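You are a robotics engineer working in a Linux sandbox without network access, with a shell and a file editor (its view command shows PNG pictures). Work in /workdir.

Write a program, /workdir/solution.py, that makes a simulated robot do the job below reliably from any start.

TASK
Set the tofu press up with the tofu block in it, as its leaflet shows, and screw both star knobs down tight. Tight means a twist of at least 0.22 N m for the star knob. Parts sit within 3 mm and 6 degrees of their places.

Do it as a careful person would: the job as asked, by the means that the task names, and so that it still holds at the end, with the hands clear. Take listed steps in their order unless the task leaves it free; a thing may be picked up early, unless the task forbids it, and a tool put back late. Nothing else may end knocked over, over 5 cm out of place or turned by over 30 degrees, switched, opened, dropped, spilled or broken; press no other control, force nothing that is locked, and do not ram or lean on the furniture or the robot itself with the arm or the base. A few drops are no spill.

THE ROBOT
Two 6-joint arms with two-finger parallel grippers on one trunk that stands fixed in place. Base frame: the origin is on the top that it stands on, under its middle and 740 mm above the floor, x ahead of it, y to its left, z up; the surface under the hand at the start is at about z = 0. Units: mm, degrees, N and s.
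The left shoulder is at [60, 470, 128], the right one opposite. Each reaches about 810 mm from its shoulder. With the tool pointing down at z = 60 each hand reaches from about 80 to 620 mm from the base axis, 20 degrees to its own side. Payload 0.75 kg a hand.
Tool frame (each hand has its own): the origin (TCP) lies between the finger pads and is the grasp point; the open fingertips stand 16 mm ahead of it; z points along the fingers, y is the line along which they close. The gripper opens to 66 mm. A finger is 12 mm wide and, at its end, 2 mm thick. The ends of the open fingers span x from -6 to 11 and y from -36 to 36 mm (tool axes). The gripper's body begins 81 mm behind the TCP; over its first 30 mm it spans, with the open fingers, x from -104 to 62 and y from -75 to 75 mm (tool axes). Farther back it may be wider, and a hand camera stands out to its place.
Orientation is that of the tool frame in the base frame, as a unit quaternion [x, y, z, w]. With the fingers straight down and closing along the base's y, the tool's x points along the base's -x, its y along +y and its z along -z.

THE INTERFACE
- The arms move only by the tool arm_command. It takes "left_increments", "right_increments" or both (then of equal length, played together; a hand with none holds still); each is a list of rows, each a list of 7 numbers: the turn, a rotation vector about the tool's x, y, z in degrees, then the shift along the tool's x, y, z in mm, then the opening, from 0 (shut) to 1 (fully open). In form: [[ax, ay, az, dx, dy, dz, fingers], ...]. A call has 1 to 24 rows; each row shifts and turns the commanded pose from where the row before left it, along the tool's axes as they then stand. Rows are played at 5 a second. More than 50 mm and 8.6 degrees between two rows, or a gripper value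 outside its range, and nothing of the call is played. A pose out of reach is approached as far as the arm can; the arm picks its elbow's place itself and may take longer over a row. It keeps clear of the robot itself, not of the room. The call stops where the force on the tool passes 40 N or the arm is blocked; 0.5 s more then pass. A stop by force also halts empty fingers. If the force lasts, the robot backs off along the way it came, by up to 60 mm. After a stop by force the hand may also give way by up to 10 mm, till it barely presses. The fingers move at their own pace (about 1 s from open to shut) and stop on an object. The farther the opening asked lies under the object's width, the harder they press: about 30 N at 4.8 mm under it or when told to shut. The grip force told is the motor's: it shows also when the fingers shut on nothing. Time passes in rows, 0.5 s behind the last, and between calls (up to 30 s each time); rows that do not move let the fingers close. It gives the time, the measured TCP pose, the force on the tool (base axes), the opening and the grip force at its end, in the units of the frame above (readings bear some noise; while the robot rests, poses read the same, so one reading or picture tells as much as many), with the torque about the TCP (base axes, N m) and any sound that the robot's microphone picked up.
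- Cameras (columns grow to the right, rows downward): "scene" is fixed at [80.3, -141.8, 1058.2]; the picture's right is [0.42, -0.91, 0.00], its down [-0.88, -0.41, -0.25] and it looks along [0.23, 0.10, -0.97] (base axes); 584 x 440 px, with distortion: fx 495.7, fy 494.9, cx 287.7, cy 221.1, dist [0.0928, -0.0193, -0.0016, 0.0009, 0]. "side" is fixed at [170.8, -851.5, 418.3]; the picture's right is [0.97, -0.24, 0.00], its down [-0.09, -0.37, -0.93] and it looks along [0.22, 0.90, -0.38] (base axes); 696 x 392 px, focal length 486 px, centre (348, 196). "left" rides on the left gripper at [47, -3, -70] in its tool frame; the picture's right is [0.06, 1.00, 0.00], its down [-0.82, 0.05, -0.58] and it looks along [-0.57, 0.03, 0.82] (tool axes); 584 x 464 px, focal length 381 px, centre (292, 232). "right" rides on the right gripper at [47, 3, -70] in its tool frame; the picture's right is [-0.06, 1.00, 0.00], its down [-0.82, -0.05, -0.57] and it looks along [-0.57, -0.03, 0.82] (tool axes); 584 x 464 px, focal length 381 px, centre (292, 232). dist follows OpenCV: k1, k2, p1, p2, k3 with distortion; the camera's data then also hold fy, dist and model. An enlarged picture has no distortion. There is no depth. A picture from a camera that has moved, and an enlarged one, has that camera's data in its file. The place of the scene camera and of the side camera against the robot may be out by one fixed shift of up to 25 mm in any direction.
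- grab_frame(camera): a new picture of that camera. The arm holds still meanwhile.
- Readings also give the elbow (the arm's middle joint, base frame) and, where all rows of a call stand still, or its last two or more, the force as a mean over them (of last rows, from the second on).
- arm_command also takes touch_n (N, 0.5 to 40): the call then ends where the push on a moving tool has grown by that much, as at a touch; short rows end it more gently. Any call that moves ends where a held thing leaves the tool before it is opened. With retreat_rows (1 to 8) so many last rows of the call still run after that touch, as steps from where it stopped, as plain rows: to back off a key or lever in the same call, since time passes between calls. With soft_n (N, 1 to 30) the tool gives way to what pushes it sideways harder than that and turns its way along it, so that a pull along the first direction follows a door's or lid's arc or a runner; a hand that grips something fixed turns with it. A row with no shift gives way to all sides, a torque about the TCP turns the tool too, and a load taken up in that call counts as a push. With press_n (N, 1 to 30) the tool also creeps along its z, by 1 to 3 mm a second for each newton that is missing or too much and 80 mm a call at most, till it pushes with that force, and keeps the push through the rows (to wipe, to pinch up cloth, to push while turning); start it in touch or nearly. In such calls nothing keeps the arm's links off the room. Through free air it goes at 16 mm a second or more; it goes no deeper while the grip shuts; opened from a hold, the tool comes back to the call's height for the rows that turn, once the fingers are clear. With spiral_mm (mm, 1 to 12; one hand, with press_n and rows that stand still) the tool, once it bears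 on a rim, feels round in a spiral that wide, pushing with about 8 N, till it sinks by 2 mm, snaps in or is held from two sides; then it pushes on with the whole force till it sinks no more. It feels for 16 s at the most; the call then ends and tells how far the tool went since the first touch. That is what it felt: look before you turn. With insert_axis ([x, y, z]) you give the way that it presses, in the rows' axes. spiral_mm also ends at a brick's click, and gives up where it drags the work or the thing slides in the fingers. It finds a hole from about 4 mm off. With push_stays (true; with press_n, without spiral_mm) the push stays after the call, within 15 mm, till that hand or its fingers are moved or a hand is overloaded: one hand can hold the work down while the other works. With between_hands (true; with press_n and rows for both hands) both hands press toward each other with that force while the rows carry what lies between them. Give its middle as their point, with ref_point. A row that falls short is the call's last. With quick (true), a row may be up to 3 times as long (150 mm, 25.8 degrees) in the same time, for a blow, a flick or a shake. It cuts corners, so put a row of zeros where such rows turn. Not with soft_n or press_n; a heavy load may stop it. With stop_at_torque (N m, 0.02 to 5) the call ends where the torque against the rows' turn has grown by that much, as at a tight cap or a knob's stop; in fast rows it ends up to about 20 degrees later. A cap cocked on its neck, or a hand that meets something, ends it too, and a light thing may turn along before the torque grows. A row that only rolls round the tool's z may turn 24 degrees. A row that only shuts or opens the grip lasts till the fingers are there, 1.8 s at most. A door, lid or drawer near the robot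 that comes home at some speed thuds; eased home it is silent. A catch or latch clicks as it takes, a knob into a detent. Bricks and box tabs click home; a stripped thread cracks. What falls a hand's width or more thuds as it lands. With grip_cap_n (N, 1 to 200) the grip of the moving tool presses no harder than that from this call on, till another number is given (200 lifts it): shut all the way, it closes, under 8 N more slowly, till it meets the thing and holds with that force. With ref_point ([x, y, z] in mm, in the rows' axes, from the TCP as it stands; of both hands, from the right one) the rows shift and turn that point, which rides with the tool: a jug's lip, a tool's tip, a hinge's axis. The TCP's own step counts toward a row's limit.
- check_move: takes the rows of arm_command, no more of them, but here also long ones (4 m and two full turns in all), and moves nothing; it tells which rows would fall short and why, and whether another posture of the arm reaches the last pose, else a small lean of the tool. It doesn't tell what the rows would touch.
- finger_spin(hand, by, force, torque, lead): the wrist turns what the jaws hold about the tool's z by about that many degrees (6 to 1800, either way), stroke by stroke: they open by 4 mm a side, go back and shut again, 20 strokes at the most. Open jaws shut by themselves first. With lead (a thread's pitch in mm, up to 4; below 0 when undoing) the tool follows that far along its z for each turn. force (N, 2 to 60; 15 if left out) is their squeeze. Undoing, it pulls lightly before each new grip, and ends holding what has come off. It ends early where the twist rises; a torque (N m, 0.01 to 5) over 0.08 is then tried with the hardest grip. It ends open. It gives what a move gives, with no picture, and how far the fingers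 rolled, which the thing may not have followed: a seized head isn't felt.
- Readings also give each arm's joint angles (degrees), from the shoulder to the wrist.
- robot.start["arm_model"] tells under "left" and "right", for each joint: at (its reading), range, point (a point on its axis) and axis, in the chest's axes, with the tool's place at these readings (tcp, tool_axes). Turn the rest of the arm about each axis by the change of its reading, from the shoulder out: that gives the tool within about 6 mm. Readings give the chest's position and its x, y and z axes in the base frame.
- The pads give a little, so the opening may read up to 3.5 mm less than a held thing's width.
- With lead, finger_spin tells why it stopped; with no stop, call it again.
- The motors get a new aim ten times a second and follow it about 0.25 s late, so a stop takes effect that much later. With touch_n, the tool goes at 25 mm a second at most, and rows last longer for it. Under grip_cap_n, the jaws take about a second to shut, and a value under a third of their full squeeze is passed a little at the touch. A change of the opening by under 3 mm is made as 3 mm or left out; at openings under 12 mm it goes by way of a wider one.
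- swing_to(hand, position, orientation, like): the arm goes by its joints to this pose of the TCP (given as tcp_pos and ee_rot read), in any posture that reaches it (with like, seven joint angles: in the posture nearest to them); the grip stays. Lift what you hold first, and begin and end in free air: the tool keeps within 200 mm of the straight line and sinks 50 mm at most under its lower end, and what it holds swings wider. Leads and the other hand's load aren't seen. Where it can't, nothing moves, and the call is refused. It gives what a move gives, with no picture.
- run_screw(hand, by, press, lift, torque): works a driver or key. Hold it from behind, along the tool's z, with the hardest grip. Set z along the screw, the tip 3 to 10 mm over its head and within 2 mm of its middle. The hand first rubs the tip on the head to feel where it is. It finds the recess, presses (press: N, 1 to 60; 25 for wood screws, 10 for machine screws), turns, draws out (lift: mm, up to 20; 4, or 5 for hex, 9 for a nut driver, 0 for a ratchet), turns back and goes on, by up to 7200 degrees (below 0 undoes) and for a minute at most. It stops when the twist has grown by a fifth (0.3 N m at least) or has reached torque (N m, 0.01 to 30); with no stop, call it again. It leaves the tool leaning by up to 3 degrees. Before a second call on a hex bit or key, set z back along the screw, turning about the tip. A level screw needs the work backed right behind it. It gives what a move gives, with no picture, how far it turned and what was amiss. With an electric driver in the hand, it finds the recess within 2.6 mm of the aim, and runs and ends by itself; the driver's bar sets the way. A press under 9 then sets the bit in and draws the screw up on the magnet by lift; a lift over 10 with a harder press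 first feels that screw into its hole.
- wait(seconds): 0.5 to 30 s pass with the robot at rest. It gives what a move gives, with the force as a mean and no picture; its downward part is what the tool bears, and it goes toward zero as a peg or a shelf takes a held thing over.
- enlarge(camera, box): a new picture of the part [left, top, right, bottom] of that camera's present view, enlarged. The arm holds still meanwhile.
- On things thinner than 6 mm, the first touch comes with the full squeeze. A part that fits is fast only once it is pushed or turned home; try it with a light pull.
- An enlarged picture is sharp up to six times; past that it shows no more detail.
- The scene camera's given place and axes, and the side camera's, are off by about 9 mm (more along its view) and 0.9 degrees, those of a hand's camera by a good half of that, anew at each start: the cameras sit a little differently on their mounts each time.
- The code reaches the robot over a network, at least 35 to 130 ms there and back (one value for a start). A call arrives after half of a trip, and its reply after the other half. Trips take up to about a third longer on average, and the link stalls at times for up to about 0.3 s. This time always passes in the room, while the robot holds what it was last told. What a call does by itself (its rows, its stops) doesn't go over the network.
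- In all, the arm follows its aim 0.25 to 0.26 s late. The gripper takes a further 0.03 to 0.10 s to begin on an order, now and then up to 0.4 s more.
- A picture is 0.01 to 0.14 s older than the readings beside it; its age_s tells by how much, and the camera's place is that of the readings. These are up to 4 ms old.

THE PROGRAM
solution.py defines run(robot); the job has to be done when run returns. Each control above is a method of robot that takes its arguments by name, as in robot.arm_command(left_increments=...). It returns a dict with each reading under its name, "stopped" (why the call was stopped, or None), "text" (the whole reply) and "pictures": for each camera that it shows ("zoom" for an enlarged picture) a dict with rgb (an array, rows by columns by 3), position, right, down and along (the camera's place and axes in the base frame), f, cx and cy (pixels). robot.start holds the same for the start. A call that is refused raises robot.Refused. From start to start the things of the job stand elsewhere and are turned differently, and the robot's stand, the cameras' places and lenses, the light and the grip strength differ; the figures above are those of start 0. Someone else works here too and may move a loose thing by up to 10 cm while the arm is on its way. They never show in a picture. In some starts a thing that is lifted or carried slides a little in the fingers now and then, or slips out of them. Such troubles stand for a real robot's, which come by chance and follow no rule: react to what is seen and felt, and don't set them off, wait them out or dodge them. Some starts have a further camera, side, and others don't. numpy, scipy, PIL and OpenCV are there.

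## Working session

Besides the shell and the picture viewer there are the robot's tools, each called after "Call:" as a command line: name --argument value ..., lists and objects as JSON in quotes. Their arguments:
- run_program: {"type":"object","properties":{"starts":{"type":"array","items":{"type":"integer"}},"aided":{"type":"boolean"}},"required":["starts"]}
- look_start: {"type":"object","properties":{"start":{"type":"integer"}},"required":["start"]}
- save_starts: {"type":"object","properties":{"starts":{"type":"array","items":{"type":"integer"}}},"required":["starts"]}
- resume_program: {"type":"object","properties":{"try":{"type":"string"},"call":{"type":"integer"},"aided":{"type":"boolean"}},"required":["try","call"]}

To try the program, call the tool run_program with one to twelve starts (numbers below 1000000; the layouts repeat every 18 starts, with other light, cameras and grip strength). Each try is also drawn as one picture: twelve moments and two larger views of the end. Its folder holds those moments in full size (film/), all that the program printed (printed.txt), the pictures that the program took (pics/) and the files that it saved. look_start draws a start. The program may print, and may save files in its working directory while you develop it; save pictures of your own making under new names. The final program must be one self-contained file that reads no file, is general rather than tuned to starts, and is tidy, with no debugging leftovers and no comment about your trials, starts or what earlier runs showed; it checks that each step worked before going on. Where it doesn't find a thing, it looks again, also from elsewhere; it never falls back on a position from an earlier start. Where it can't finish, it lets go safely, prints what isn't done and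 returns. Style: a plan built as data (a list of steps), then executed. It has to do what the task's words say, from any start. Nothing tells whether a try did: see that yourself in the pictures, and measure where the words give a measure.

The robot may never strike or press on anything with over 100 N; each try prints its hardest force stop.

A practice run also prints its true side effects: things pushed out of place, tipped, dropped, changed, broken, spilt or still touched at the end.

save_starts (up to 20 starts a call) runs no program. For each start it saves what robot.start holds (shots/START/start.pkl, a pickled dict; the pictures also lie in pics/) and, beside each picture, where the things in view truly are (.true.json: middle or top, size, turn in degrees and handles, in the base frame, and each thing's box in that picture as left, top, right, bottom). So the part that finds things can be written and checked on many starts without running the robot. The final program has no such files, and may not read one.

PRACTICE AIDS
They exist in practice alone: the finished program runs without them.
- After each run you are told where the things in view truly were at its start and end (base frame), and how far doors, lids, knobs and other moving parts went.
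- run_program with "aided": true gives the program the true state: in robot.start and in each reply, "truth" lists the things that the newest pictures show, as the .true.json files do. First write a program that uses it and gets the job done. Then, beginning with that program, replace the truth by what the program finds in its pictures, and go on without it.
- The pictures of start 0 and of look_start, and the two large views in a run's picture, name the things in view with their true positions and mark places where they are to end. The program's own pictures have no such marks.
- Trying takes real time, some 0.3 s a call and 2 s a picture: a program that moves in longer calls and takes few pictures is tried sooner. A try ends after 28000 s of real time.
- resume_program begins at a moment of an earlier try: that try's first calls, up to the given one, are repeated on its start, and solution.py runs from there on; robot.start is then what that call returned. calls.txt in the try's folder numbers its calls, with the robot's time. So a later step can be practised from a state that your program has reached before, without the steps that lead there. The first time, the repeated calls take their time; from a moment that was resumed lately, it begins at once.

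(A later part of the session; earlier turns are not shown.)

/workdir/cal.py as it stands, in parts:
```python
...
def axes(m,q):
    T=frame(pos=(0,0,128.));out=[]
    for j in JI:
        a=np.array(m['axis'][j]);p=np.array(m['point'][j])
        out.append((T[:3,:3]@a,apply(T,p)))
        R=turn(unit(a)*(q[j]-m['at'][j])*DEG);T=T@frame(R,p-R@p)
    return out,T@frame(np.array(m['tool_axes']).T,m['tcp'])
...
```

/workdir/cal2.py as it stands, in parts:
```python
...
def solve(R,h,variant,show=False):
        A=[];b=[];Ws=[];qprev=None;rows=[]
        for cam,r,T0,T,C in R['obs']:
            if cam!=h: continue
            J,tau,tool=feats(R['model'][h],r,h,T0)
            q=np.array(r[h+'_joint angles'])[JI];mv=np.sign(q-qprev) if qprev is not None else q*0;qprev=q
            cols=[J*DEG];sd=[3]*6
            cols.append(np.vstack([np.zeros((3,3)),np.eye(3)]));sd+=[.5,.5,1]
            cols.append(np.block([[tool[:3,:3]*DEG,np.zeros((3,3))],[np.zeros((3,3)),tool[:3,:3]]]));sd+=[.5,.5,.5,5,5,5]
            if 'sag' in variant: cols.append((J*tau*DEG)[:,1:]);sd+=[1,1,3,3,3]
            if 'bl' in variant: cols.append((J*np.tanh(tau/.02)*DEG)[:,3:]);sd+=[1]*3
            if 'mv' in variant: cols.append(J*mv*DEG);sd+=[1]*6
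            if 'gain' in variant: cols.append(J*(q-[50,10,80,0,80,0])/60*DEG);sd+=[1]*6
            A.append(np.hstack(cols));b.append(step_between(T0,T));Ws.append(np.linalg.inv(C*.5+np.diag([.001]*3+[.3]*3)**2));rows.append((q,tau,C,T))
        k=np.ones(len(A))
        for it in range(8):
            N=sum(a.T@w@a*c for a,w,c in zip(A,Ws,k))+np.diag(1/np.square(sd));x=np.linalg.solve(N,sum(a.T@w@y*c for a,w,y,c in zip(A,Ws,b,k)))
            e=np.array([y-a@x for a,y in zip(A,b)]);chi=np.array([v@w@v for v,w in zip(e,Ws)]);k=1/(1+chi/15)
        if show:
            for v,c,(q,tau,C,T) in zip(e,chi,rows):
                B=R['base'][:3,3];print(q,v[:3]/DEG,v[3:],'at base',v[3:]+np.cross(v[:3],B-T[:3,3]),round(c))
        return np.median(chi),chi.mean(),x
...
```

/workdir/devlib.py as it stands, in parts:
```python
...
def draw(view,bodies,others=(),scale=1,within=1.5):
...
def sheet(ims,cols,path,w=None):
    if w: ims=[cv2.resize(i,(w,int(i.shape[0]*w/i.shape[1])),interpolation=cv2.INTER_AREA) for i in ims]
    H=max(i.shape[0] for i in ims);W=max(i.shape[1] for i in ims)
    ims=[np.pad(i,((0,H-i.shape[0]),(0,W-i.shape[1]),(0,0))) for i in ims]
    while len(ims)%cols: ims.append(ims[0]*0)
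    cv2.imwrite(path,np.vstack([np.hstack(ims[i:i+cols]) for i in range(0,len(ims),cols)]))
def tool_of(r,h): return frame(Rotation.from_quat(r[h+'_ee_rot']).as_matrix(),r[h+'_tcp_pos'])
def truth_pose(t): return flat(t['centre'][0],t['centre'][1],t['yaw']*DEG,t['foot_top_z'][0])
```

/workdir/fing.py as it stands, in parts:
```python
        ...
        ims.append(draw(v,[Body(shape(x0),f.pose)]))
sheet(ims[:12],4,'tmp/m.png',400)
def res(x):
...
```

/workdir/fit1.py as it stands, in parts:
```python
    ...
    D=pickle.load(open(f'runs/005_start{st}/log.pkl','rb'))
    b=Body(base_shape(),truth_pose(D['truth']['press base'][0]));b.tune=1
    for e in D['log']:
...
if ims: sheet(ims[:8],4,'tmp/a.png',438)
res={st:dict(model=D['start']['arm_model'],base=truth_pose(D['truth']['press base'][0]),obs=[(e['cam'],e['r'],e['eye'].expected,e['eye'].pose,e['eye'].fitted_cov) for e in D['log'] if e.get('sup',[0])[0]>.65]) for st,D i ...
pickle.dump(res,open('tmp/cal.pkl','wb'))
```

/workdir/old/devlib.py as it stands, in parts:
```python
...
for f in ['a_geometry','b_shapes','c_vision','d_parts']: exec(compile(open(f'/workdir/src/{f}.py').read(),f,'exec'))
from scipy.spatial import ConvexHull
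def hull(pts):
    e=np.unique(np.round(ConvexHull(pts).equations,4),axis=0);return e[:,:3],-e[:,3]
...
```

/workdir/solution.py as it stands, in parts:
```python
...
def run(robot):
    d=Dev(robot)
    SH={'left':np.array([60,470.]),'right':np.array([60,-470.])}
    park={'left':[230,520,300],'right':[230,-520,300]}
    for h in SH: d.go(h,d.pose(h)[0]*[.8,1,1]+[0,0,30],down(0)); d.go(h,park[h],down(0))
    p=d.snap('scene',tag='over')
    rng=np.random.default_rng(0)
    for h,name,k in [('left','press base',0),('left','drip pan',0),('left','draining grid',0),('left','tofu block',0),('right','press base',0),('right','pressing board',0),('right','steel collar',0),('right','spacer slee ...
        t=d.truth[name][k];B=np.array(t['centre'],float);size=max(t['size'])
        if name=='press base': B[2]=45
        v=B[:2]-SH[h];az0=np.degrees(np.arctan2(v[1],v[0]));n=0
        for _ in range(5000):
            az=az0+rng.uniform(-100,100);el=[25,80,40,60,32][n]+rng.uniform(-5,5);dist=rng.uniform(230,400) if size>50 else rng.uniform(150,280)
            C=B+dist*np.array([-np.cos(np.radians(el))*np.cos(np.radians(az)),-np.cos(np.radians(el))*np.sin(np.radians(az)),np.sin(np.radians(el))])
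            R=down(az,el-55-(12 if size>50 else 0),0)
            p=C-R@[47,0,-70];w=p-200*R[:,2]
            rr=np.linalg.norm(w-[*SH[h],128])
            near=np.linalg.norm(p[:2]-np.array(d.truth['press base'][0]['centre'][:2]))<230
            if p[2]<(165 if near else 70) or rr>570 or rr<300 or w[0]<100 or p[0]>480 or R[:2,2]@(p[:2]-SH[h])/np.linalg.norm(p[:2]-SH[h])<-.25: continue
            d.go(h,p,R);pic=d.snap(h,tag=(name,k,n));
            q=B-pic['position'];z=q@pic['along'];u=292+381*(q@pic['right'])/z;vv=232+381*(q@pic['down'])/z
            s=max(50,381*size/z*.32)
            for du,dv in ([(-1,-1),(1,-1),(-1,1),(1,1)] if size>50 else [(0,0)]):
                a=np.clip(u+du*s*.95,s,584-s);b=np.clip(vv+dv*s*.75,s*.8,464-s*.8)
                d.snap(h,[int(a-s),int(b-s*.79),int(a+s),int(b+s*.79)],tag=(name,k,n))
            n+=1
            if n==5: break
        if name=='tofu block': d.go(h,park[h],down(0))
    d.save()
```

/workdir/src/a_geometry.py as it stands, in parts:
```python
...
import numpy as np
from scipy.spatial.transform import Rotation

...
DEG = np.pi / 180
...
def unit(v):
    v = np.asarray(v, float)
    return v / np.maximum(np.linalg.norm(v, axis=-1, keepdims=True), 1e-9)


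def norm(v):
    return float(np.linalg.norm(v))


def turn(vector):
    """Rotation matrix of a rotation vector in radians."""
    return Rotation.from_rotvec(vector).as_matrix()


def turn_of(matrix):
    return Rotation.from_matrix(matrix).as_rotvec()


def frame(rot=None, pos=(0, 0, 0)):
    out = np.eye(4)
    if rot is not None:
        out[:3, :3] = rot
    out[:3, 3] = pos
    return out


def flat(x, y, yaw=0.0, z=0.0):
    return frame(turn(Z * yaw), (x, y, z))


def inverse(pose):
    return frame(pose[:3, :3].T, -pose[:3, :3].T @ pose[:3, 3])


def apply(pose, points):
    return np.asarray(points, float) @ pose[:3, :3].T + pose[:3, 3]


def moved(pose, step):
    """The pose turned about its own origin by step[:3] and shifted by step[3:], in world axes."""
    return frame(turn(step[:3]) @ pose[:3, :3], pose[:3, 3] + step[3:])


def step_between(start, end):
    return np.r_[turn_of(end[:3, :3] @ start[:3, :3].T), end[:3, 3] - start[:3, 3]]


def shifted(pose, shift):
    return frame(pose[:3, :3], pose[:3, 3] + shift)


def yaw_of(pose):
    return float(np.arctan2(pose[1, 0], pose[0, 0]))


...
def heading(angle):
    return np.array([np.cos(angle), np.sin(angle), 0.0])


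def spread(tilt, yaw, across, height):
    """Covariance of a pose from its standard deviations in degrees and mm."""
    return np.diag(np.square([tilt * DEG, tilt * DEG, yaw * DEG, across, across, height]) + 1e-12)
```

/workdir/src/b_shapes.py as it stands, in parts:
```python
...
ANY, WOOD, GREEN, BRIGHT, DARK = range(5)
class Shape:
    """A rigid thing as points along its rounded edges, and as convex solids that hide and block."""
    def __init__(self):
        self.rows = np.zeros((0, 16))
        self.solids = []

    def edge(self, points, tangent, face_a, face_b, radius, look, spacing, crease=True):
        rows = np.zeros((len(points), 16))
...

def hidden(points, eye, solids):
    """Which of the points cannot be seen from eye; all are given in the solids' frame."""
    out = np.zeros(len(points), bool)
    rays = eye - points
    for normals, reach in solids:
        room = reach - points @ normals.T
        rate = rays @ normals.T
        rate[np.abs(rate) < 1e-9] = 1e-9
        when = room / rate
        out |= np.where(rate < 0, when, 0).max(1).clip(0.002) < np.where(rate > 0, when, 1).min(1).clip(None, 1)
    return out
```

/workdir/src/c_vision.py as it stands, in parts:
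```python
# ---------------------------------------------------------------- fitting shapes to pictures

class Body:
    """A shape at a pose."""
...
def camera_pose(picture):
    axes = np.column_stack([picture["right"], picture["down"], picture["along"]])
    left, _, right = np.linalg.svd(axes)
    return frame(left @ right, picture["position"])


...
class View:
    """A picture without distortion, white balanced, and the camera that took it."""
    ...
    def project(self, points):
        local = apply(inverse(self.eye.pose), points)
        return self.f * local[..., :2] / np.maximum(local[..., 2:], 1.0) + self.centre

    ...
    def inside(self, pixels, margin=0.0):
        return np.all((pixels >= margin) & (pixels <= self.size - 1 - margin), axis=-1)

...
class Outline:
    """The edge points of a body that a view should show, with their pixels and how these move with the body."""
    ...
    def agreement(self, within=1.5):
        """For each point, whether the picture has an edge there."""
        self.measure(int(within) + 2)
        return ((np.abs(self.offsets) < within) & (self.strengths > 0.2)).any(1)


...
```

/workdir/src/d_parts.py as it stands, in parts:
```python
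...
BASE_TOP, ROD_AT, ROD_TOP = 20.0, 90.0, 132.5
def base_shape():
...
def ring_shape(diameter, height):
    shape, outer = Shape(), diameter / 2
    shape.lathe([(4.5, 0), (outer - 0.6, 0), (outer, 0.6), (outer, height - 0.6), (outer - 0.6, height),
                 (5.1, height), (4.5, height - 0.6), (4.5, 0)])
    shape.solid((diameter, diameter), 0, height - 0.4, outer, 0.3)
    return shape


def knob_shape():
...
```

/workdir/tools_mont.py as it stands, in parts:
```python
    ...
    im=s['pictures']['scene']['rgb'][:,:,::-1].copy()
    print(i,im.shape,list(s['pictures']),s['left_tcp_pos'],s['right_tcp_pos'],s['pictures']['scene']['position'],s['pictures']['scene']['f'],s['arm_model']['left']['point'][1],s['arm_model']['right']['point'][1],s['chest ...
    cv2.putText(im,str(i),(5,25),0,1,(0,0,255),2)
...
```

```bash
cd /workdir && python3 - <<'E'
s=open('src/a_geometry.py').read()
s=s.replace("from scipy.spatial.transform import Rotation","from scipy.spatial import ConvexHull\nfrom scipy.spatial.transform import Rotation")
s=s.replace('''def yaw_of(pose):''','''def turned_about(pose, vector, point):
    rot = turn(vector)
    return frame(rot, point - rot @ point) @ pose


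def lever(arm):
    """Carries a step (turn, shift) from one point of a rigid thing to the point that lies arm farther."""
    out = np.eye(6)
    out[3:, :3] = np.cross(np.eye(3), arm).T
    return out


def yaw_of(pose):''')
open('src/a_geometry.py','w').write(s)
s=open('src/b_shapes.py').read()
s=s.replace('''

def hidden(''','''
    def hull(self, points):
        planes = np.unique(ConvexHull(points).equations.round(4), axis=0)
        self.solids.append((planes[:, :3], -planes[:, 3]))


def hidden(''')
open('src/b_shapes.py','w').write(s)
s=open('src/d_parts.py').read()
s+='''

def finger_shape(gap, margin=0.0):
    """Both fingers in the tool frame, with the outline that the hand's own camera sees."""
    shape, eye = Shape(), np.array([47.0, 0, -70])
    edges = [((7.9, 2.8, 14.4), (16.0, 18.3, -24), X), ((-1.0, -0.07, 15.9), (5.0, 0.08, 16.2), Z),
             ((-2.85, 0.15, 14.4), (-16.2, 3.74, -24), -Y)]
    for side in (1, -1):
        for start, end, outward in edges:
            start, end = ((np.array(p) + Y * gap / 2) * [1, side, 1] for p in (start, end))
            sight = unit(eye - start)
            normal = unit(np.cross(end - start, sight))
            normal *= np.sign(normal @ (outward * [1, side, 1]))
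            shape.line(start, end, unit(normal + sight), unit(normal - sight), 0, DARK, spacing=0.3)
        if margin:
            shape.hull([(x, side * (y + gap / 2), z) for z, low, high, thick in ((16 + margin, -3.5, 7.6, 2.2), (-64, -24, 26, 35))
                        for x in (low - margin, high + margin) for y in (-margin, thick + margin)])
    return shape
'''
open('src/d_parts.py','w').write(s)
E
cat > src/e_belief.py <<'E'


# ---------------------------------------------------------------- what is known, and how surely

class Belief:
    """One Kalman filter over the errors of the arms, the cameras and the parts, six numbers to a block."""

    SIZE = 6 * 20

    def __init__(self):
        self.cov, self.correctors = np.zeros((self.SIZE, self.SIZE)), []

    def claim(self, correct, cov):
        block = slice(6 * len(self.correctors), 6 * len(self.correctors) + 6)
        self.correctors.append(correct)
        self.cov[block, block] = cov
        return block

    def loosen(self, block, cov, keep=1.0):
        self.cov[block] *= keep
        self.cov[:, block] *= keep
        self.cov[block, block] += cov

    def update(self, jacobian, fit):
        gain = self.cov @ jacobian.T @ np.linalg.inv(fit.prior)
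        change = gain @ step_between(fit.expected, fit.pose)
        self.cov += np.diag((0.04 * change) ** 2) - gain @ (fit.prior - fit.cov) @ gain.T
        self.cov = (self.cov + self.cov.T) / 2
        for correct, step in zip(self.correctors, change.reshape(-1, 6)):
            correct(step)


class Node:
    """A part or a camera whose pose is estimated. It rides on its parent, where it has one."""

    def __init__(self, belief, local, cov, parent=None, shape=None):
        self.belief, self.local, self.parent, self.shape = belief, local, parent, shape
        self.block = belief.claim(self.correct, cov)

    @property
    def pose(self):
        return self.local if self.parent is None else self.parent.pose @ self.local

    def correct(self, step):
        self.local = moved(self.local, step)

    def parent_axes(self):
        return np.eye(6) if self.parent is None else np.kron(np.eye(2), self.parent.pose[:3, :3])

    def jacobian(self, at):
        """How the errors turn this node and shift the point of it that lies at the given place."""
        out = np.zeros((6, Belief.SIZE)) if self.parent is None else self.parent.jacobian(at)
        out[:, self.block] += lever(at - self.pose[:3, 3]) @ self.parent_axes()
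        return out

    def put(self, pose, cov, parent=None):
        """Forgets what was known and starts from this pose; cov is given in world axes."""
        self.parent = parent
        self.local = pose if parent is None else inverse(parent.pose) @ pose
        self.belief.loosen(self.block, self.parent_axes().T @ cov @ self.parent_axes(), keep=0)

    def loosen(self, cov):
        self.belief.loosen(self.block, self.parent_axes().T @ cov @ self.parent_axes())

    def fit(self, views, others=(), tries=2):
        """Matches the shape to views that one camera took from one place."""
        eye, pose = views[0].eye, self.pose
        jacobian = self.jacobian(pose[:3, 3]) - eye.jacobian(pose[:3, 3])
        seen = np.vstack([Outline(view, self, others, 20).points for view in views])
        middle = seen.mean(0) if len(seen) else pose[:3, 3]
        sight = middle - eye.pose[:3, 3]
        noise = spread(0.12, 0.12, 0.08, 0.08)
        noise[3:, 3:] += np.outer(sight, sight) * 0.003 ** 2
        carry = lever(pose[:3, 3] - middle)
        fit = Fit(self.shape, pose, jacobian @ self.belief.cov @ jacobian.T + carry @ noise @ carry.T, views, others, tries)
        fit.accept = lambda: self.belief.update(jacobian, fit)
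        return fit


class Posture:
    """Where an arm's joints lie when its tool has a given pose."""

    UPPER, FORE, HAND = 305.8, 300.0, 200.0

    def __init__(self, shoulder, tool):
        self.shoulder, self.tool = shoulder, tool
        along = tool[:3, 2]
        self.wrist = tool[:3, 3] - self.HAND * along
        line = self.wrist - shoulder
        self.span, self.bearing = norm(line), float(np.arctan2(line[1], line[0]))
        sideways = heading(self.bearing + np.pi / 2)
        part = (self.UPPER ** 2 - self.FORE ** 2 + self.span ** 2) / (2 * self.span)
        rise = np.sqrt(max(self.UPPER ** 2 - part ** 2, 0))
        self.elbow = shoulder + (part * line + rise * np.cross(line, sideways)) / self.span
        fore = unit(self.wrist - self.elbow)
        hinge = unit(np.cross(fore, along))
        hinge = hinge if hinge @ sideways >= 0 else -hinge
        self.twist = float(np.arctan2(np.cross(sideways, hinge) @ fore, sideways @ hinge))
        self.pitch = float(np.arctan2(np.cross(fore, along) @ hinge, fore @ along))
        self.roll = float(np.arctan2(np.cross(hinge, tool[:3, 1]) @ along, hinge @ tool[:3, 1]))
        self.axes = np.array([Z, sideways, sideways, fore, hinge, along])
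        self.points = np.array([shoulder, shoulder, self.elbow, self.wrist, self.wrist, self.wrist])

    def bent(self, angles):
        """The tool's pose with each joint turned by so much more."""
        pose = self.tool
        for vector, point in zip((self.axes * angles[:, None])[::-1], self.points[::-1]):
            pose = turned_about(pose, vector, point)
        return pose

    def jacobian(self, at):
        return np.vstack([self.axes.T, np.cross(self.axes, at - self.points).T])


class Arm:
    """An arm whose joints truly stand off their readings, by a fixed offset and a slack that changes as it moves."""

    OFFSET = np.diag(np.square([1.3, 1.0, 2.5, 2.5, 2.5, 2.5]) * DEG ** 2)
    SLACK = np.diag(np.square([0.07, 0.07, 0.1, 0.15, 0.2, 0.15]) * DEG ** 2)

    def __init__(self, belief, name, start):
        self.belief, self.name = belief, name
        self.side = 1 if name == "left" else -1
        self.shoulder = np.array(start["chest position"], float) + start["arm_model"][name]["point"][1]
        self.offset, self.slack, self.read = np.zeros(6), np.zeros(6), None
        self.offset_block = belief.claim(lambda step: self.correct(step, 0), self.OFFSET)
        self.slack_block = belief.claim(lambda step: self.correct(0, step), self.SLACK)
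        self.note(start)
        mount = inverse(self.read) @ camera_pose(start["pictures"][name])
        self.camera = Node(belief, mount, spread(0.45, 0.45, 4.5, 4.5), self)
        self.fingers = Node(belief, np.eye(4), spread(0.3, 0.3, 0.5, 0.5), self)

    def correct(self, offset, slack):
        self.offset, self.slack = self.offset + offset, self.slack + slack
        self.pose = Posture(self.shoulder, self.read).bent(self.offset + self.slack)
        self.posture = Posture(self.shoulder, self.pose)

    def jacobian(self, at):
        out = np.zeros((6, Belief.SIZE))
        out[:, self.offset_block] = out[:, self.slack_block] = self.posture.jacobian(at)
        return out

    def note(self, reply):
        read = frame(Rotation.from_quat(reply[self.name + "_ee_rot"]).as_matrix(), reply[self.name + "_tcp_pos"])
        step = np.zeros(6) if self.read is None else step_between(self.read, read)
        keep = np.exp(-norm(step[3:]) / 350 - norm(step[:3]) / (80 * DEG))
        self.belief.loosen(self.slack_block, (1 - keep ** 2) * self.SLACK, keep)
        self.read, self.gap = read, float(reply[self.name + "_finger_gap"])
        self.force = np.array(reply[self.name + "_contact_force"], float)
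        self.correct(0, (keep - 1) * self.slack)

    def reading_for(self, pose):
        """What the tool reads when it truly has this pose."""
        return Posture(self.shoulder, pose).bent(-self.offset - self.slack)
E
cat > replay1.py <<'E'
from devlib import *
import itertools
def replay(path,verbose=False):
    D=pickle.load(open(path,'rb'));st=D['start'];B=Belief();arms={h:Arm(B,h,st) for h in('left','right')}
    for h,a in arms.items():
        a.fingers.shape=finger_shape(a.gap);f=a.fingers.fit([View(st['pictures'][h],a.camera)]);f.accept()
    t=D['truth']['press base'][0];T=truth_pose(t)
    base=Node(B,moved(T,np.array([0,0,.02,8,-6,0])),spread(.05,2,12,1.5),shape=base_shape())
    ims=[];rows=[]
    for e in D['log']:
        if e['cam'] not in arms: continue
        a=arms[e['cam']];a.note(e['r']);v=View(e['pic'],a.camera);oth=[Body(finger_shape(a.gap,1.5),a.pose)]
        t0=time.time();f=base.fit([v],oth);s=step_between(f.expected,f.pose)
        ok=f.share>.55 and f.surprise<40 and f.count>40
        if ok: f.accept()
        rows.append((f.share,f.surprise,norm(s[:3])/DEG,norm(s[3:])))
        if verbose or not ok: print(e['cam'],round(f.share,2),f.count,round(f.surprise,1),s[:3]/DEG,s[3:],ok,round(time.time()-t0,2));ims.append(draw(v,[Body(base.shape,f.pose)],oth))
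    print(path,'median',np.median(rows,0),'base err',step_between(T,base.pose)/np.r_[[DEG]*3,1,1,1])
    for a in arms.values(): print('  ',a.offset/DEG,a.camera.local[:3,3],step_between(np.eye(4),a.fingers.local)/np.r_[[DEG]*3,1,1,1],np.sqrt(np.diag(B.cov)[a.offset_block])/DEG, np.array([a.posture.bearing,a.posture.twist,a.posture.pitch,a.posture.roll])/DEG,e['r'][a.name+'_joint angles'])
    return ims
for k in (0,7,22): replay(f'runs/005_start{k}/log.pkl')
ims=replay('runs/005_start14/log.pkl',True)
sheet(ims[::3][:12],4,'tmp/m.png',440)
E
python3 replay1.py
```

```text
runs/005_start0/log.pkl median [0.87 1.06 0.16 1.4 ] base err [ 0.03 -0.04  0.6   3.26  5.08 -0.22]
   [-0.22 -0.32  0.03  2.84  0.44 -0.85] [ 51.28  -4.1  -70.83] [ 0.12  0.13 -0.05 -0.42 -0.09  0.25] [0.13 0.2  0.31 0.1  0.21 0.34] [-33.14 -13.86  75.28  48.29] [-19.4, -32.5, 0.0, 106.5, 1.8, 105.8, -19.2]
   [ 0.8   0.37 -0.43 -0.71 -1.92 -1.46] [ 51.54   3.49 -71.49] [ 0.    0.01 -0.08 -0.16  0.04 -0.24] [0.13 0.19 0.28 0.11 0.2  0.34] [52.    0.38 68.35 -9.02] [51.2, -3.8, 0.0, 99.1, 1.1, 70.2, -7.6]
runs/005_start7/log.pkl median [0.88 0.61 0.12 0.85] base err [-0.01  0.03 -0.33  0.86 -3.    0.04]
   [ 0.45 -0.02 -0.12 -2.26 -0.6  -0.2 ] [ 39.72  -8.74 -62.1 ] [ 0.01  0.05 -0.03  0.2  -0.   -0.02] [0.15 0.17 0.25 0.11 0.21 0.34] [-82.14   4.31  75.4  -27.41] [-16.9, -32.1, 0.0, 105.6, 0.8, 107.2, -16.6]
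   [ 0.93  0.07  0.17 -3.72 -0.2   4.24] [ 48.86   5.79 -69.56] [-0.03  0.04 -0.04  0.07 -0.12 -0.03] [0.13 0.17 0.26 0.11 0.22 0.34] [ 50.04  10.01 100.38 -89.62] [49.2, 28.2, 0.0, 51.1, 13.7, 100.5, -93.9]
runs/005_start22/log.pkl median [0.86 0.93 0.16 0.97] base err [-0.02  0.01  0.63 -1.79  3.07 -0.82]
   [-0.92  0.11  0.58  3.72  0.96 -0.33] [ 45.31  -1.39 -65.93] [-0.05  0.06  0.03 -0.13  0.07  0.07] [0.13 0.18 0.27 0.1  0.2  0.33] [-34.87  -7.69 101.82  64.14] [-16.4, -32.2, 0.0, 105.5, 0.5, 106.7, -16.8]
   [-0.29  0.11 -0.15  1.34  0.34 -4.11] [ 52.99   3.1  -79.16] [-0.01  0.01 -0.1   0.03  0.05 -0.28] [0.13 0.19 0.27 0.1  0.19 0.34] [57.7  -3.57 71.35  7.06] [57.9, 11.9, 0.0, 84.7, -4.9, 70.9, 11.1]
left 0.85 409 1.0 [ 1.88 -0.58 -1.  ] [ 0.38 20.18 -0.52] True 0.28
left 0.73 499 3.4 [ 0.32 -0.09  0.21] [-0.12 -5.4  -2.89] True 0.19
left 0.78 512 3.4 [-0.04 -0.31  0.15] [ 0.43 -3.7   1.89] True 0.15
left 0.92 351 1.8 [ 0.13 -0.01 -0.01] [1.06 1.33 0.88] True 0.03
left 0.79 527 3.6 [-0.36 -0.06 -0.06] [ 1.03 -2.67 -0.2 ] True 0.14
left 0.68 401 1.6 [ 0.28  0.01 -0.08] [-0.61  1.81 -0.34] True 0.13
left 0.74 438 0.7 [-0.11 -0.09  0.01] [-0.2  -0.65  0.88] True 0.14
left 0.83 410 1.0 [-0.11  0.05  0.1 ] [ 0.54 -0.72  1.09] True 0.03
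left 0.71 444 0.7 [-0.06 -0.1  -0.09] [ 0.81 -0.96 -0.2 ] True 0.13
left 0.87 372 0.5 [-0.03 -0.02  0.07] [0.61 0.26 0.64] True 0.03
left 0.87 474 0.5 [0.02 0.08 0.02] [-0.16  0.76 -0.37] True 0.03
left 0.8 471 1.9 [-0.21 -0.18  0.07] [ 1.66 -1.22  1.99] True 0.03
left 0.78 426 2.6 [ 0.04  0.02 -0.06] [ 0.51 -0.89 -1.87] True 0.13
left 0.85 399 1.4 [0.08 0.16 0.01] [-0.89  1.07  0.72] True 0.03
left 0.83 472 0.4 [ 0.02  0.01 -0.12] [-0.31 -0.22  0.13] True 0.03
left 0.88 431 1.1 [ 0.04 -0.07  0.09] [0.57 0.44 0.53] True 0.03
right 0.78 460 8.0 [-0.76 -4.48  2.84] [ -3.77   0.09 -21.38] True 0.33
right 0.84 498 6.4 [ 0.48 -1.11 -0.07] [8.54 3.18 5.34] True 0.03
right 0.73 471 4.5 [0.07 0.09 0.06] [ 1.9   1.63 -0.88] True 0.13
right 0.82 455 5.5 [-0.26 -0.32  0.28] [-0.48  1.48 -0.92] True 0.03
right 0.69 482 3.8 [-0.03 -0.04  0.16] [1.91 0.63 0.47] True 0.14
right 0.64 592 3.1 [-0.11  0.25 -0.07] [ 0.01 -1.42  0.32] True 0.16
right 0.81 539 3.7 [ 0.1   0.09 -0.14] [-0.71  0.88  1.89] True 0.03
right 0.87 534 1.4 [-0.05  0.   -0.18] [ 0.7  -0.25  0.37] True 0.03
right 0.8 395 4.1 [0.13 0.02 0.1 ] [-1.37  1.86  0.65] True 0.13
right 0.82 463 1.9 [-0.19 -0.06  0.02] [ 1.25 -1.11 -1.15] True 0.03
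right 0.8 431 3.5 [ 0.12  0.16 -0.22] [-0.8   0.5   1.56] True 0.13
right 0.86 420 0.3 [-0.01  0.01 -0.02] [-0.09 -0.4   0.44] True 0.03
right 0.85 461 1.3 [ 0.17 -0.08 -0.  ] [0.33 1.19 1.47] True 0.03
right 0.84 411 2.7 [-0.07  0.07  0.12] [-1.49  0.74 -0.8 ] True 0.03
right 0.75 407 2.3 [ 0.01 -0.02 -0.23] [ 1.51 -1.15 -0.5 ] True 0.13
right 0.82 432 0.8 [-0.01 -0.05 -0.03] [-0.13 -0.04  0.91] True 0.03
runs/005_start14/log.pkl median [0.81 1.92 0.18 1.92] base err [ 0.   -0.   -0.7  -0.03 -2.24  0.37]
   [ 0.16 -0.33 -0.07 -1.57 -0.93  0.69] [ 49.08   2.76 -73.73] [ 0.14  0.04 -0.11  0.8   0.27 -0.09] [0.14 0.19 0.3  0.09 0.22 0.34] [-59.73  -0.79 106.14  -9.51] [-16.3, -31.9, 0.0, 105.7, 0.5, 106.9, -16.3]
   [-1.93  0.17 -0.48  3.09  2.99  3.32] [ 41.2    3.56 -61.85] [ 0.07 -0.05 -0.1   0.93 -0.54 -0.34] [0.12 0.17 0.25 0.09 0.18 0.32] [ 58.08   0.09 106.13  -8.81] [60.0, 16.6, 0.0, 61.7, -3.0, 103.0, -12.1]
```

```bash
cd /workdir && python3 - <<'E'
s=open('src/b_shapes.py').read()
s=s.replace('''        self.solids = []

''','''        self.solids, self.corners = [], np.zeros((0, 3))

    @functools.cached_property
    def cloud(self):
        """Points on the surface, about 5 mm apart along the edges, for finding clearances."""
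        points = np.vstack([self.rows[:, :3] + self.rows[:, 12:13] * unit(self.rows[:, 6:9] + self.rows[:, 9:12]),
                            self.corners])
        return points[np.unique(np.round(points / 5), axis=0, return_index=True)[1]]

    @functools.cached_property
    def bounds(self):
        return self.cloud.min(0), self.cloud.max(0)

''',1)
s=s.replace('''        self.solids.append((planes[:, :3], -planes[:, 3]))
''','''        self.solids.append((planes[:, :3], -planes[:, 3]))
        self.corners = np.vstack([self.corners, points])

    def box(self, xs, ys, zs):
        self.hull(list(itertools.product(xs, ys, zs)))

    def distance(self, points, within):
        """A lower bound of the least distance from the points, or within where that is less."""
        low, high = self.bounds
        points = points[np.all((points > low - within - 3) & (points < high + within + 3), axis=1)]
        if not len(points):
            return within
        return min([within] + [float((points @ normals.T - reach).max(1).min()) for normals, reach in self.solids])
''')
s+='''

def clearance(body, other, within=30.0):
    there = inverse(other.pose) @ body.pose
    return min(other.shape.distance(apply(there, body.shape.cloud), within),
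               body.shape.distance(apply(inverse(there), other.shape.cloud), within))
'''
open('src/b_shapes.py','w').write(s)
s=open('src/a_geometry.py').read()
s="import functools\nimport itertools\n\n"+s
s=s.replace('''def spread(''','''def pointing_down(facing, lean=0.0):
    """Axes of a tool whose camera looks toward the heading facing, and whose fingers lean that way."""
    return turn(Z * facing) @ np.diag([-1.0, 1, -1]) @ turn(-Y * lean)


def spread(''')
open('src/a_geometry.py','w').write(s)
s=open('src/d_parts.py').read()
a=s.index('def finger_shape')
s=s[:a]+'''# ---------------------------------------------------------------- the gripper (tool frame, mm)

FULL_GAP, FINGERTIP = 66.0, 16.0


def finger_outline(gap):
    """The edges of both fingers that the hand's own camera sees against the room."""
    shape, eye = Shape(), np.array([47.0, 0, -70])
    edges = [((7.9, 2.8, 14.4), (16.0, 18.3, -24), X), ((-1.0, -0.07, 15.9), (5.0, 0.08, 16.2), Z),
             ((-2.85, 0.15, 14.4), (-16.2, 3.74, -24), -Y)]
    for side, (start, end, outward) in itertools.product((1, -1), edges):
        start, end = ((np.array(p) + Y * gap / 2) * [1, side, 1] for p in (start, end))
        sight = unit(eye - start)
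        normal = unit(np.cross(end - start, sight))
        normal *= np.sign(normal @ (outward * [1, side, 1]))
        shape.line(start, end, unit(normal + sight), unit(normal - sight), 0, DARK, spacing=0.3)
    return shape


@functools.lru_cache(None)
def finger_shape(gap, margin=0.0):
    shape = Shape()
    sections = ((FINGERTIP + margin, -3.5, 7.6, 2.2), (-64, -24, 26, 35), (-81, -28, 30, 38))
    for side in (1, -1):
        shape.hull([(x, side * (y + gap / 2), z) for z, low, high, thick in sections
                    for x in (low - margin, high + margin) for y in (-margin, thick + margin)])
    return shape


@functools.lru_cache(None)
def hand_shape(gap):
    shape = Shape()
    shape.solids, shape.corners = list(finger_shape(gap).solids), finger_shape(gap).corners
    shape.box((-104, 62), (-75, 75), (-125, -81))
    shape.box((-50, 62), (-50, 50), (-235, -125))
    shape.box((38, 72), (-22, 22), (-95, -66))
    return shape
'''
open('src/d_parts.py','w').write(s)
s=open('src/e_belief.py').read()
s=s.replace('''        self.fingers = Node(belief, np.eye(4), spread(0.3, 0.3, 0.5, 0.5), self)
''','''        self.fingers = Node(belief, np.eye(4), spread(0.3, 0.3, 0.5, 0.5), self, finger_outline(FULL_GAP))
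        self.opening, self.held = FULL_GAP, None
''')
s=s.replace('''    def jacobian(self, at):
        return np.vstack([self.axes.T, np.cross(self.axes, at - self.points).T])
''','''    def jacobian(self, at):
        return np.vstack([self.axes.T, np.cross(self.axes, at - self.points).T])

    def strain(self):
        """Under 1 where the joints have room to spare; grows toward their limits."""
        outward = (self.wrist - self.shoulder) @ heading(self.bearing)
        return max((self.span - 520) / 76, (260 - self.span) / 90, (170 - outward) / 90, abs(self.roll) / (165 * DEG),
                   abs(self.twist) / (80 * DEG), abs(self.pitch - 69 * DEG) / (52 * DEG), abs(self.bearing) / (135 * DEG))

    def links(self):
        """Points along the arm's links."""
        along = np.linspace(0, 1, 7)[:, None]
        return np.vstack([self.shoulder + along * (self.elbow - self.shoulder), self.elbow + along * (self.wrist - self.elbow),
                          self.wrist + along[:5] * (self.tool[:3, 3] - self.wrist)])
''')
open('src/e_belief.py','w').write(s)
E
cat > src/f_rig.py <<'E'


# ---------------------------------------------------------------- moving and looking

class Setback(Exception):
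    """A step did not work out and may be tried again."""


class Rig:
    """The robot with its two arms and its cameras, and the things that stand in their way."""

    def __init__(self, robot):
        self.robot, self.belief = robot, Belief()
        self.arms = [Arm(self.belief, name, robot.start) for name in ("left", "right")]
        self.scene = Node(self.belief, camera_pose(robot.start["pictures"]["scene"]), spread(1.0, 1.0, 12, 14))
        self.parts, self.fixtures, self.tints = [], [], {}

    def other(self, arm):
        return self.arms[arm is self.arms[0]]

    def call(self, control, **arguments):
        reply = getattr(self.robot, control)(**arguments)
        for arm in self.arms:
            arm.note(reply)
        return reply

    def play(self, arm, rows, **options):
        for first in range(0, len(rows), 24):
            reply = self.call("arm_command", **{arm.name + "_increments": rows[first:first + 24]}, **options)
            if reply["stopped"]:
                break
        return reply

    def row(self, arm, start=np.eye(4), end=np.eye(4)):
        step = inverse(start) @ end
        return [*map(float, turn_of(step[:3, :3]) / DEG), *map(float, step[:3, 3]), arm.opening / FULL_GAP]

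    def follow(self, arm, poses, stride=35.0, **options):
        """Moves the tool through true poses, in rows of at most stride mm."""
        rows, last = [], arm.read
        for goal in map(arm.reading_for, poses):
            start, step = last, step_between(last, goal)
            count = int(max(norm(step[3:]) / stride, norm(step[:3]) / (8 * DEG))) + 1
            for k in range(1, count + 1):
                now = moved(start, step * k / count)
                rows.append(self.row(arm, last, now))
                last = now
        return self.play(arm, rows, **options)

    def settle(self, arm, goal, within=1.0, rounds=8):
        """Works off what sag and friction leave between the tool and its goal."""
        for _ in range(rounds):
            step = step_between(arm.pose, goal)
            if norm(step[3:]) < within and norm(step[:3]) < 0.8 * within * DEG:
                break
            self.follow(arm, [goal], stride=10)
        return norm(arm.pose[:3, 3] - goal[:3, 3])

    def set_fingers(self, arm, gap, **options):
        arm.opening = float(np.clip(gap, 0, FULL_GAP))
        return self.play(arm, [self.row(arm)] * 3, **options)

    # ---- looking

    def view(self, camera, box=None):
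        """A picture from the scene camera or from an arm's, whole or of a part of it."""
        name, eye = ("scene", camera) if camera is self.scene else (camera.name, camera.camera)
        if box is None:
            view = View(self.robot.grab_frame(camera=name)["pictures"][name], eye)
            self.tints[name] = view
            return view
        return View(self.robot.enlarge(camera=name, box=box)["pictures"]["zoom"], eye)

    def close_up(self, camera, whole, points, margin=25):
        """An enlarged picture of the points, or the whole one where that gains little."""
        pixels = whole.project(points)
        pixels = pixels[whole.inside(pixels, -30)]
        if not len(pixels):
            return whole
        low, high = (pixels.min(0) - margin).clip(0), np.minimum(pixels.max(0) + margin, whole.size)
        share = max(((high - low) / whole.size).max(), 0.2)
        if share > 0.75:
            return whole
        size = np.round(share * whole.size)
        corner = ((low + high - size) / 2).clip(0, whole.size - size)
        return self.view(camera, [int(v) for v in (*corner, *(corner + size))])

    def screens(self, part):
        """Everything that may hide the part."""
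        hands = [Body(finger_shape(round(arm.gap), 1.5), arm.fingers.pose) for arm in self.arms]
        return hands + [Body(p.shape, p.pose) for p in self.parts if p is not part]

    def observe(self, part, views, least=0.55):
        fit = part.fit(views, self.screens(part))
        fit.good = fit.share >= least and fit.count >= 20 and fit.surprise < 40
        self.trace(part, views, fit)
        if fit.good:
            fit.accept()
        return fit.good

    def trace(self, part, views, fit):
        pass

    def viewpoint(self, arm, target, facing, elevation, distance):
        """The tool pose from which the hand's camera sees the target a little beyond the fingertips."""
        rot = pointing_down(facing, 66 * DEG - elevation)
        eye = target - distance * (np.cos(elevation) * heading(facing) - np.sin(elevation) * Z)
        return frame(rot, eye - rot @ arm.camera.local[:3, 3])

    # ---- keeping clear

    def room(self, arm, pose, gap=None, ignore=(), load=None):
        """How far the arm, and a load given in the tool frame, keep from everything with the tool at this pose."""
        hand = Body(hand_shape(round(arm.opening if gap is None else gap)), pose)
        links = Posture(arm.shoulder, pose).links()
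        movers = [hand] if load is None else [hand, Body(load.shape, pose @ load.pose)]
        least = min(30.0, apply(pose, hand.shape.cloud[hand.shape.cloud[:, 2] < 0])[:, 2].min())
        for thing in self.parts + self.fixtures:
            if thing is not arm.held and thing not in ignore:
                body = Body(thing.shape, thing.pose)
                least = min(least, *(clearance(mover, body) for mover in movers),
                            body.shape.distance(apply(inverse(body.pose), links[:14]), 75) - 45)
        other = self.other(arm)
        apart = np.linalg.norm(links[:, None] - other.posture.links(), axis=2).min()
        return min(least, apart - 110, clearance(hand, Body(hand_shape(round(other.gap)), other.pose), 45) - 15)

    def within_reach(self, arm, pose):
        """The pose, with the fingers leaning outward as far as is needed to reach it."""
        for _ in range(30):
            posture = Posture(arm.shoulder, pose)
            if posture.span < 592 and posture.pitch < 116 * DEG:
                break
            pose = turned_about(pose, -posture.axes[1] * 2 * DEG, pose[:3, 3])
        return pose

    def sweep(self, arm, start, end, curved):
        """Poses from start to end along which the wrist rolls evenly, so that it stays off its stops."""
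        first, last = Posture(arm.shoulder, start), Posture(arm.shoulder, end)
        a, b = start[:3, 3] - arm.shoulder, end[:3, 3] - arm.shoulder
        count = int(max(norm(b - a) / 30, abs(last.roll - first.roll) / (14 * DEG),
                        norm(end[:3, 2] - start[:3, 2]) / (7 * DEG))) + 1
        poses = []
        for share in np.arange(1, count) / count:
            point = a + share * (b - a)
            if curved:
                point[:2] = unit(point[:2]) * (norm(a[:2]) + share * (norm(b[:2]) - norm(a[:2])))
            along = unit(start[:3, 2] + share * (end[:3, 2] - start[:3, 2]))
            across = unit(np.cross(along, start[:3, 0]))
            pose = self.within_reach(arm, frame(np.column_stack([np.cross(across, along), across, along]), arm.shoulder + point))
            roll = first.roll + share * (last.roll - first.roll)
            poses.append(pose @ frame(turn(Z * (roll - Posture(arm.shoulder, pose).roll))))
        return poses + [end]

    def route(self, arm, goal):
        """The lowest way up, across and down to the goal that keeps clear of everything."""
        start, load = arm.pose, arm.held and Body(arm.held.shape, arm.held.local)
        margin = min(22.0, *(self.room(arm, pose, load=load) - 2 for pose in (start, goal)))
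        floor, best = max(start[2, 3], goal[2, 3]), (-np.inf, None)
        for height, curved in itertools.product((0, 130, 170, 205, 240, 290, 340), (False, True)):
            if 0 < height < floor + 10:
                continue
            corners = [start, *(self.within_reach(arm, shifted(p, Z * (height - p[2, 3]))) for p in (start, goal) if height), goal]
            poses = [p for a, b in zip(corners, corners[1:]) for p in self.sweep(arm, a, b, curved)]
            spare = np.inf
            for pose in poses[:-1]:
                away = min(norm(pose[:2, 3] - end[:2, 3]) for end in (start, goal))
                spare = min(spare, self.room(arm, pose, load=load) - min(22.0, margin + 0.4 * away),
                            100 * (1.08 - Posture(arm.shoulder, pose).strain()))
                if spare < best[0]:
                    break
            if spare >= 0:
                return poses
            best = max(best, (spare, poses), key=lambda entry: entry[0])
        if best[0] < -14:
            raise Setback("there is no clear way for the " + arm.name + " arm")
        return best[1]

    def travel(self, arm, goal, within=3.0):
        reply = self.follow(arm, self.route(arm, goal), stride=22.0 if arm.held else 40.0)
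        if reply["stopped"]:
            raise Setback("the " + arm.name + " arm was stopped: " + reply["stopped"])
        self.settle(arm, goal, within)

    def park(self, arm):
        self.travel(arm, frame(pointing_down(arm.side * 16 * DEG), (230, arm.side * 520, 300)), within=25)
E
cat > build.py <<'E'
import glob,sys
src=''.join(open(f).read() for f in sorted(glob.glob('/workdir/src/*.py')))
for f in sys.argv[1:]: src+='\n\n'+open(f).read()
open('/workdir/solution.py','w').write(src)
compile(src,'s','exec')
E
cat > exp/dev.py <<'E'
import time,pickle
np.set_printoptions(precision=2,suppress=True,linewidth=170)
def draw(view,bodies,others=(),within=1.5):
    im=(view.rgb*view.tint).clip(0,255).astype(np.uint8)[:,:,::-1].copy()
    for b in bodies:
        o=Outline(view,b,others)
        if not len(o): continue
        for p,a in zip(o.pixels,o.agreement(within)):
            cv2.circle(im,tuple(int(round(v*16)) for v in p),14,(255,60,0) if a else (0,0,255),-1,cv2.LINE_AA,4)
    return im
NFIT=[0]
def trace(self,part,views,fit):
    s=step_between(fit.expected,fit.pose);NFIT[0]+=1
    print(f"   fit{NFIT[0]:03d} {getattr(part,'name','?')} {'ok' if fit.good else 'BAD'} sh {fit.share:.2f} n {fit.count} sur {fit.surprise:.1f} rot {s[:3]/DEG} pos {s[3:]}")
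    cv2.imwrite(f'fit{NFIT[0]:03d}.jpg',np.hstack([cv2.resize(draw(v,[Body(part.shape,fit.pose)],self.screens(part)),(584,464)) for v in views]))
Rig.trace=trace
E
cat > exp/e3.py <<'E'
def truth(r,name):
    t=r['truth'];t=t['things'] if isinstance(t,dict) else t
    return [flat(x['centre'][0],x['centre'][1],x['yaw']*DEG,x['foot_top_z'][0]) for x in t if x['name']==name]
def setup(robot):
    g=Rig(robot)
    for a in g.arms: a.fingers.fit([View(robot.start['pictures'][a.name],a.camera)]).accept()
    for a in g.arms:
        g.follow(a,[shifted(a.pose,Z*40)]);g.park(a)
    r=robot.grab_frame(camera='scene')
    P={}
    for name,sh in [('press base',base_shape()),('steel collar',ring_shape(30,8)),('spacer sleeve',ring_shape(20,24)),('star knob',knob_shape())]:
        P[name]=[]
        for T in truth(r,name):
            n=Node(g.belief,T,spread(.05,2,8,.5),shape=sh);n.name=name;P[name].append(n);g.parts.append(n)
    base=P['press base'][0];a=g.arms[1]
    c=base.pose[:3,3]+Z*30;b=np.arctan2(*(c-a.shoulder)[1::-1])
    for df,el,d in [(0,60,350),(70,70,330),(-70,70,330),(0,40,330),(0,80,300)]:
        p=g.within_reach(a,g.viewpoint(a,c,b+df*DEG,el*DEG,d))
        if Posture(a.shoulder,p).strain()>1: continue
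        g.travel(a,p,10);w=g.view(a);g.observe(base,[w]);g.observe(base,[g.close_up(a,w,apply(base.pose,base.shape.cloud),8)])
    return g,a,base,P
def pick(g,a,part,tipz,gap,facing=None):
    if facing is None: facing=np.arctan2(*(part.pose[:3,3]-a.shoulder)[1::-1])
    goal=lambda:frame(pointing_down(facing),part.pose[:3,3]+Z*(tipz+16))
    for h in (130,45):
        g.travel(a,shifted(goal(),Z*h+(heading(facing)*-70 if h>100 else 0)));w=g.view(a);g.observe(part,[g.close_up(a,w,apply(part.pose,part.shape.cloud),40)])
    g.set_fingers(a,gap)
    for h in (20,8,3,0):
        g.follow(a,[shifted(goal(),Z*h)],8);print('down',h,(a.pose[:3,3]-goal()[:3,3]),a.force)
    print('settle',g.settle(a,goal(),.7),a.pose[:3,3]-goal()[:3,3])
    r=g.set_fingers(a,0);print('grip',a.gap,r[a.name+'_grip_force'],r['stopped'],a.force)
    rel=inverse(a.pose)@part.pose;print('rel',rel[:3,3]);rel[1,3]=0
    part.put(a.pose@rel,spread(2,4,2,2),a);a.held=part
    g.follow(a,[shifted(a.pose,Z*50)],12);print('gap',a.gap)
    w=g.view(a);g.observe(part,[g.close_up(a,w,apply(part.pose,part.shape.cloud),25)]);print('held',part.local[:3,3],part.local[:3,2])
def run(robot):
    g,a,base,P=setup(robot)
    rod=min([np.array([s*ROD_AT,0,ROD_TOP]) for s in(1,-1)],key=lambda p:norm(apply(base.pose,p)-a.shoulder))
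    part=min(P['steel collar'],key=lambda n:abs(norm(n.pose[:3,3]-a.shoulder)-400))
    pick(g,a,part,1.2,46)
    facing=np.arctan2(*(apply(base.pose,rod)-a.shoulder)[1::-1]);out=heading(facing);side=heading(facing+np.pi/2)
    def goal(h,off=np.zeros(3)):
        R=pointing_down(facing);ax=R@part.local[:3,2];R=turn(np.cross(ax,Z))@R
        return frame(R,apply(base.pose,rod)+off+Z*h-R@part.local[:3,3])
    def err():
        e=part.pose[:3,3]-apply(base.pose,rod);return np.array([e@out,e@side,e[2]])
    def look():
        w=g.view(a);g.observe(base,[w]);z=g.close_up(a,w,np.vstack([apply(part.pose,part.shape.cloud),apply(base.pose,[rod,rod-Z*60])]),15)
        g.observe(part,[z]);g.observe(base,[z])
    for o,s in [(0,0),(0,1),(1,0),(0,-1.6),(-1.6,0),(0,2.4),(3,0)]:
        off=out*o+side*s
        g.travel(a,goal(30,off),1.5);look()
        print('TRY',o,s)
        for h in (20,13,8,5,3):
            g.follow(a,[goal(h,off)],5);print('  h',h,err(),a.force)
        for k in range(6):
            if norm(err()[:2]-[o,s])<.35: break
            g.follow(a,[goal(3,off)],5);print('  s',err())
        look();print('  seen',err())
        for k in range(5):
            r=g.follow(a,[shifted(a.pose,-Z*2.5)],2.5);print('  push',err(),a.force,r['stopped'])
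        look();print('  seen',err())
        g.follow(a,[shifted(a.pose,Z*(30-err()[2]))],6)
    g.park(a)
E
python3 build.py exp/dev.py exp/e3.py
```

```text
(no output)
```

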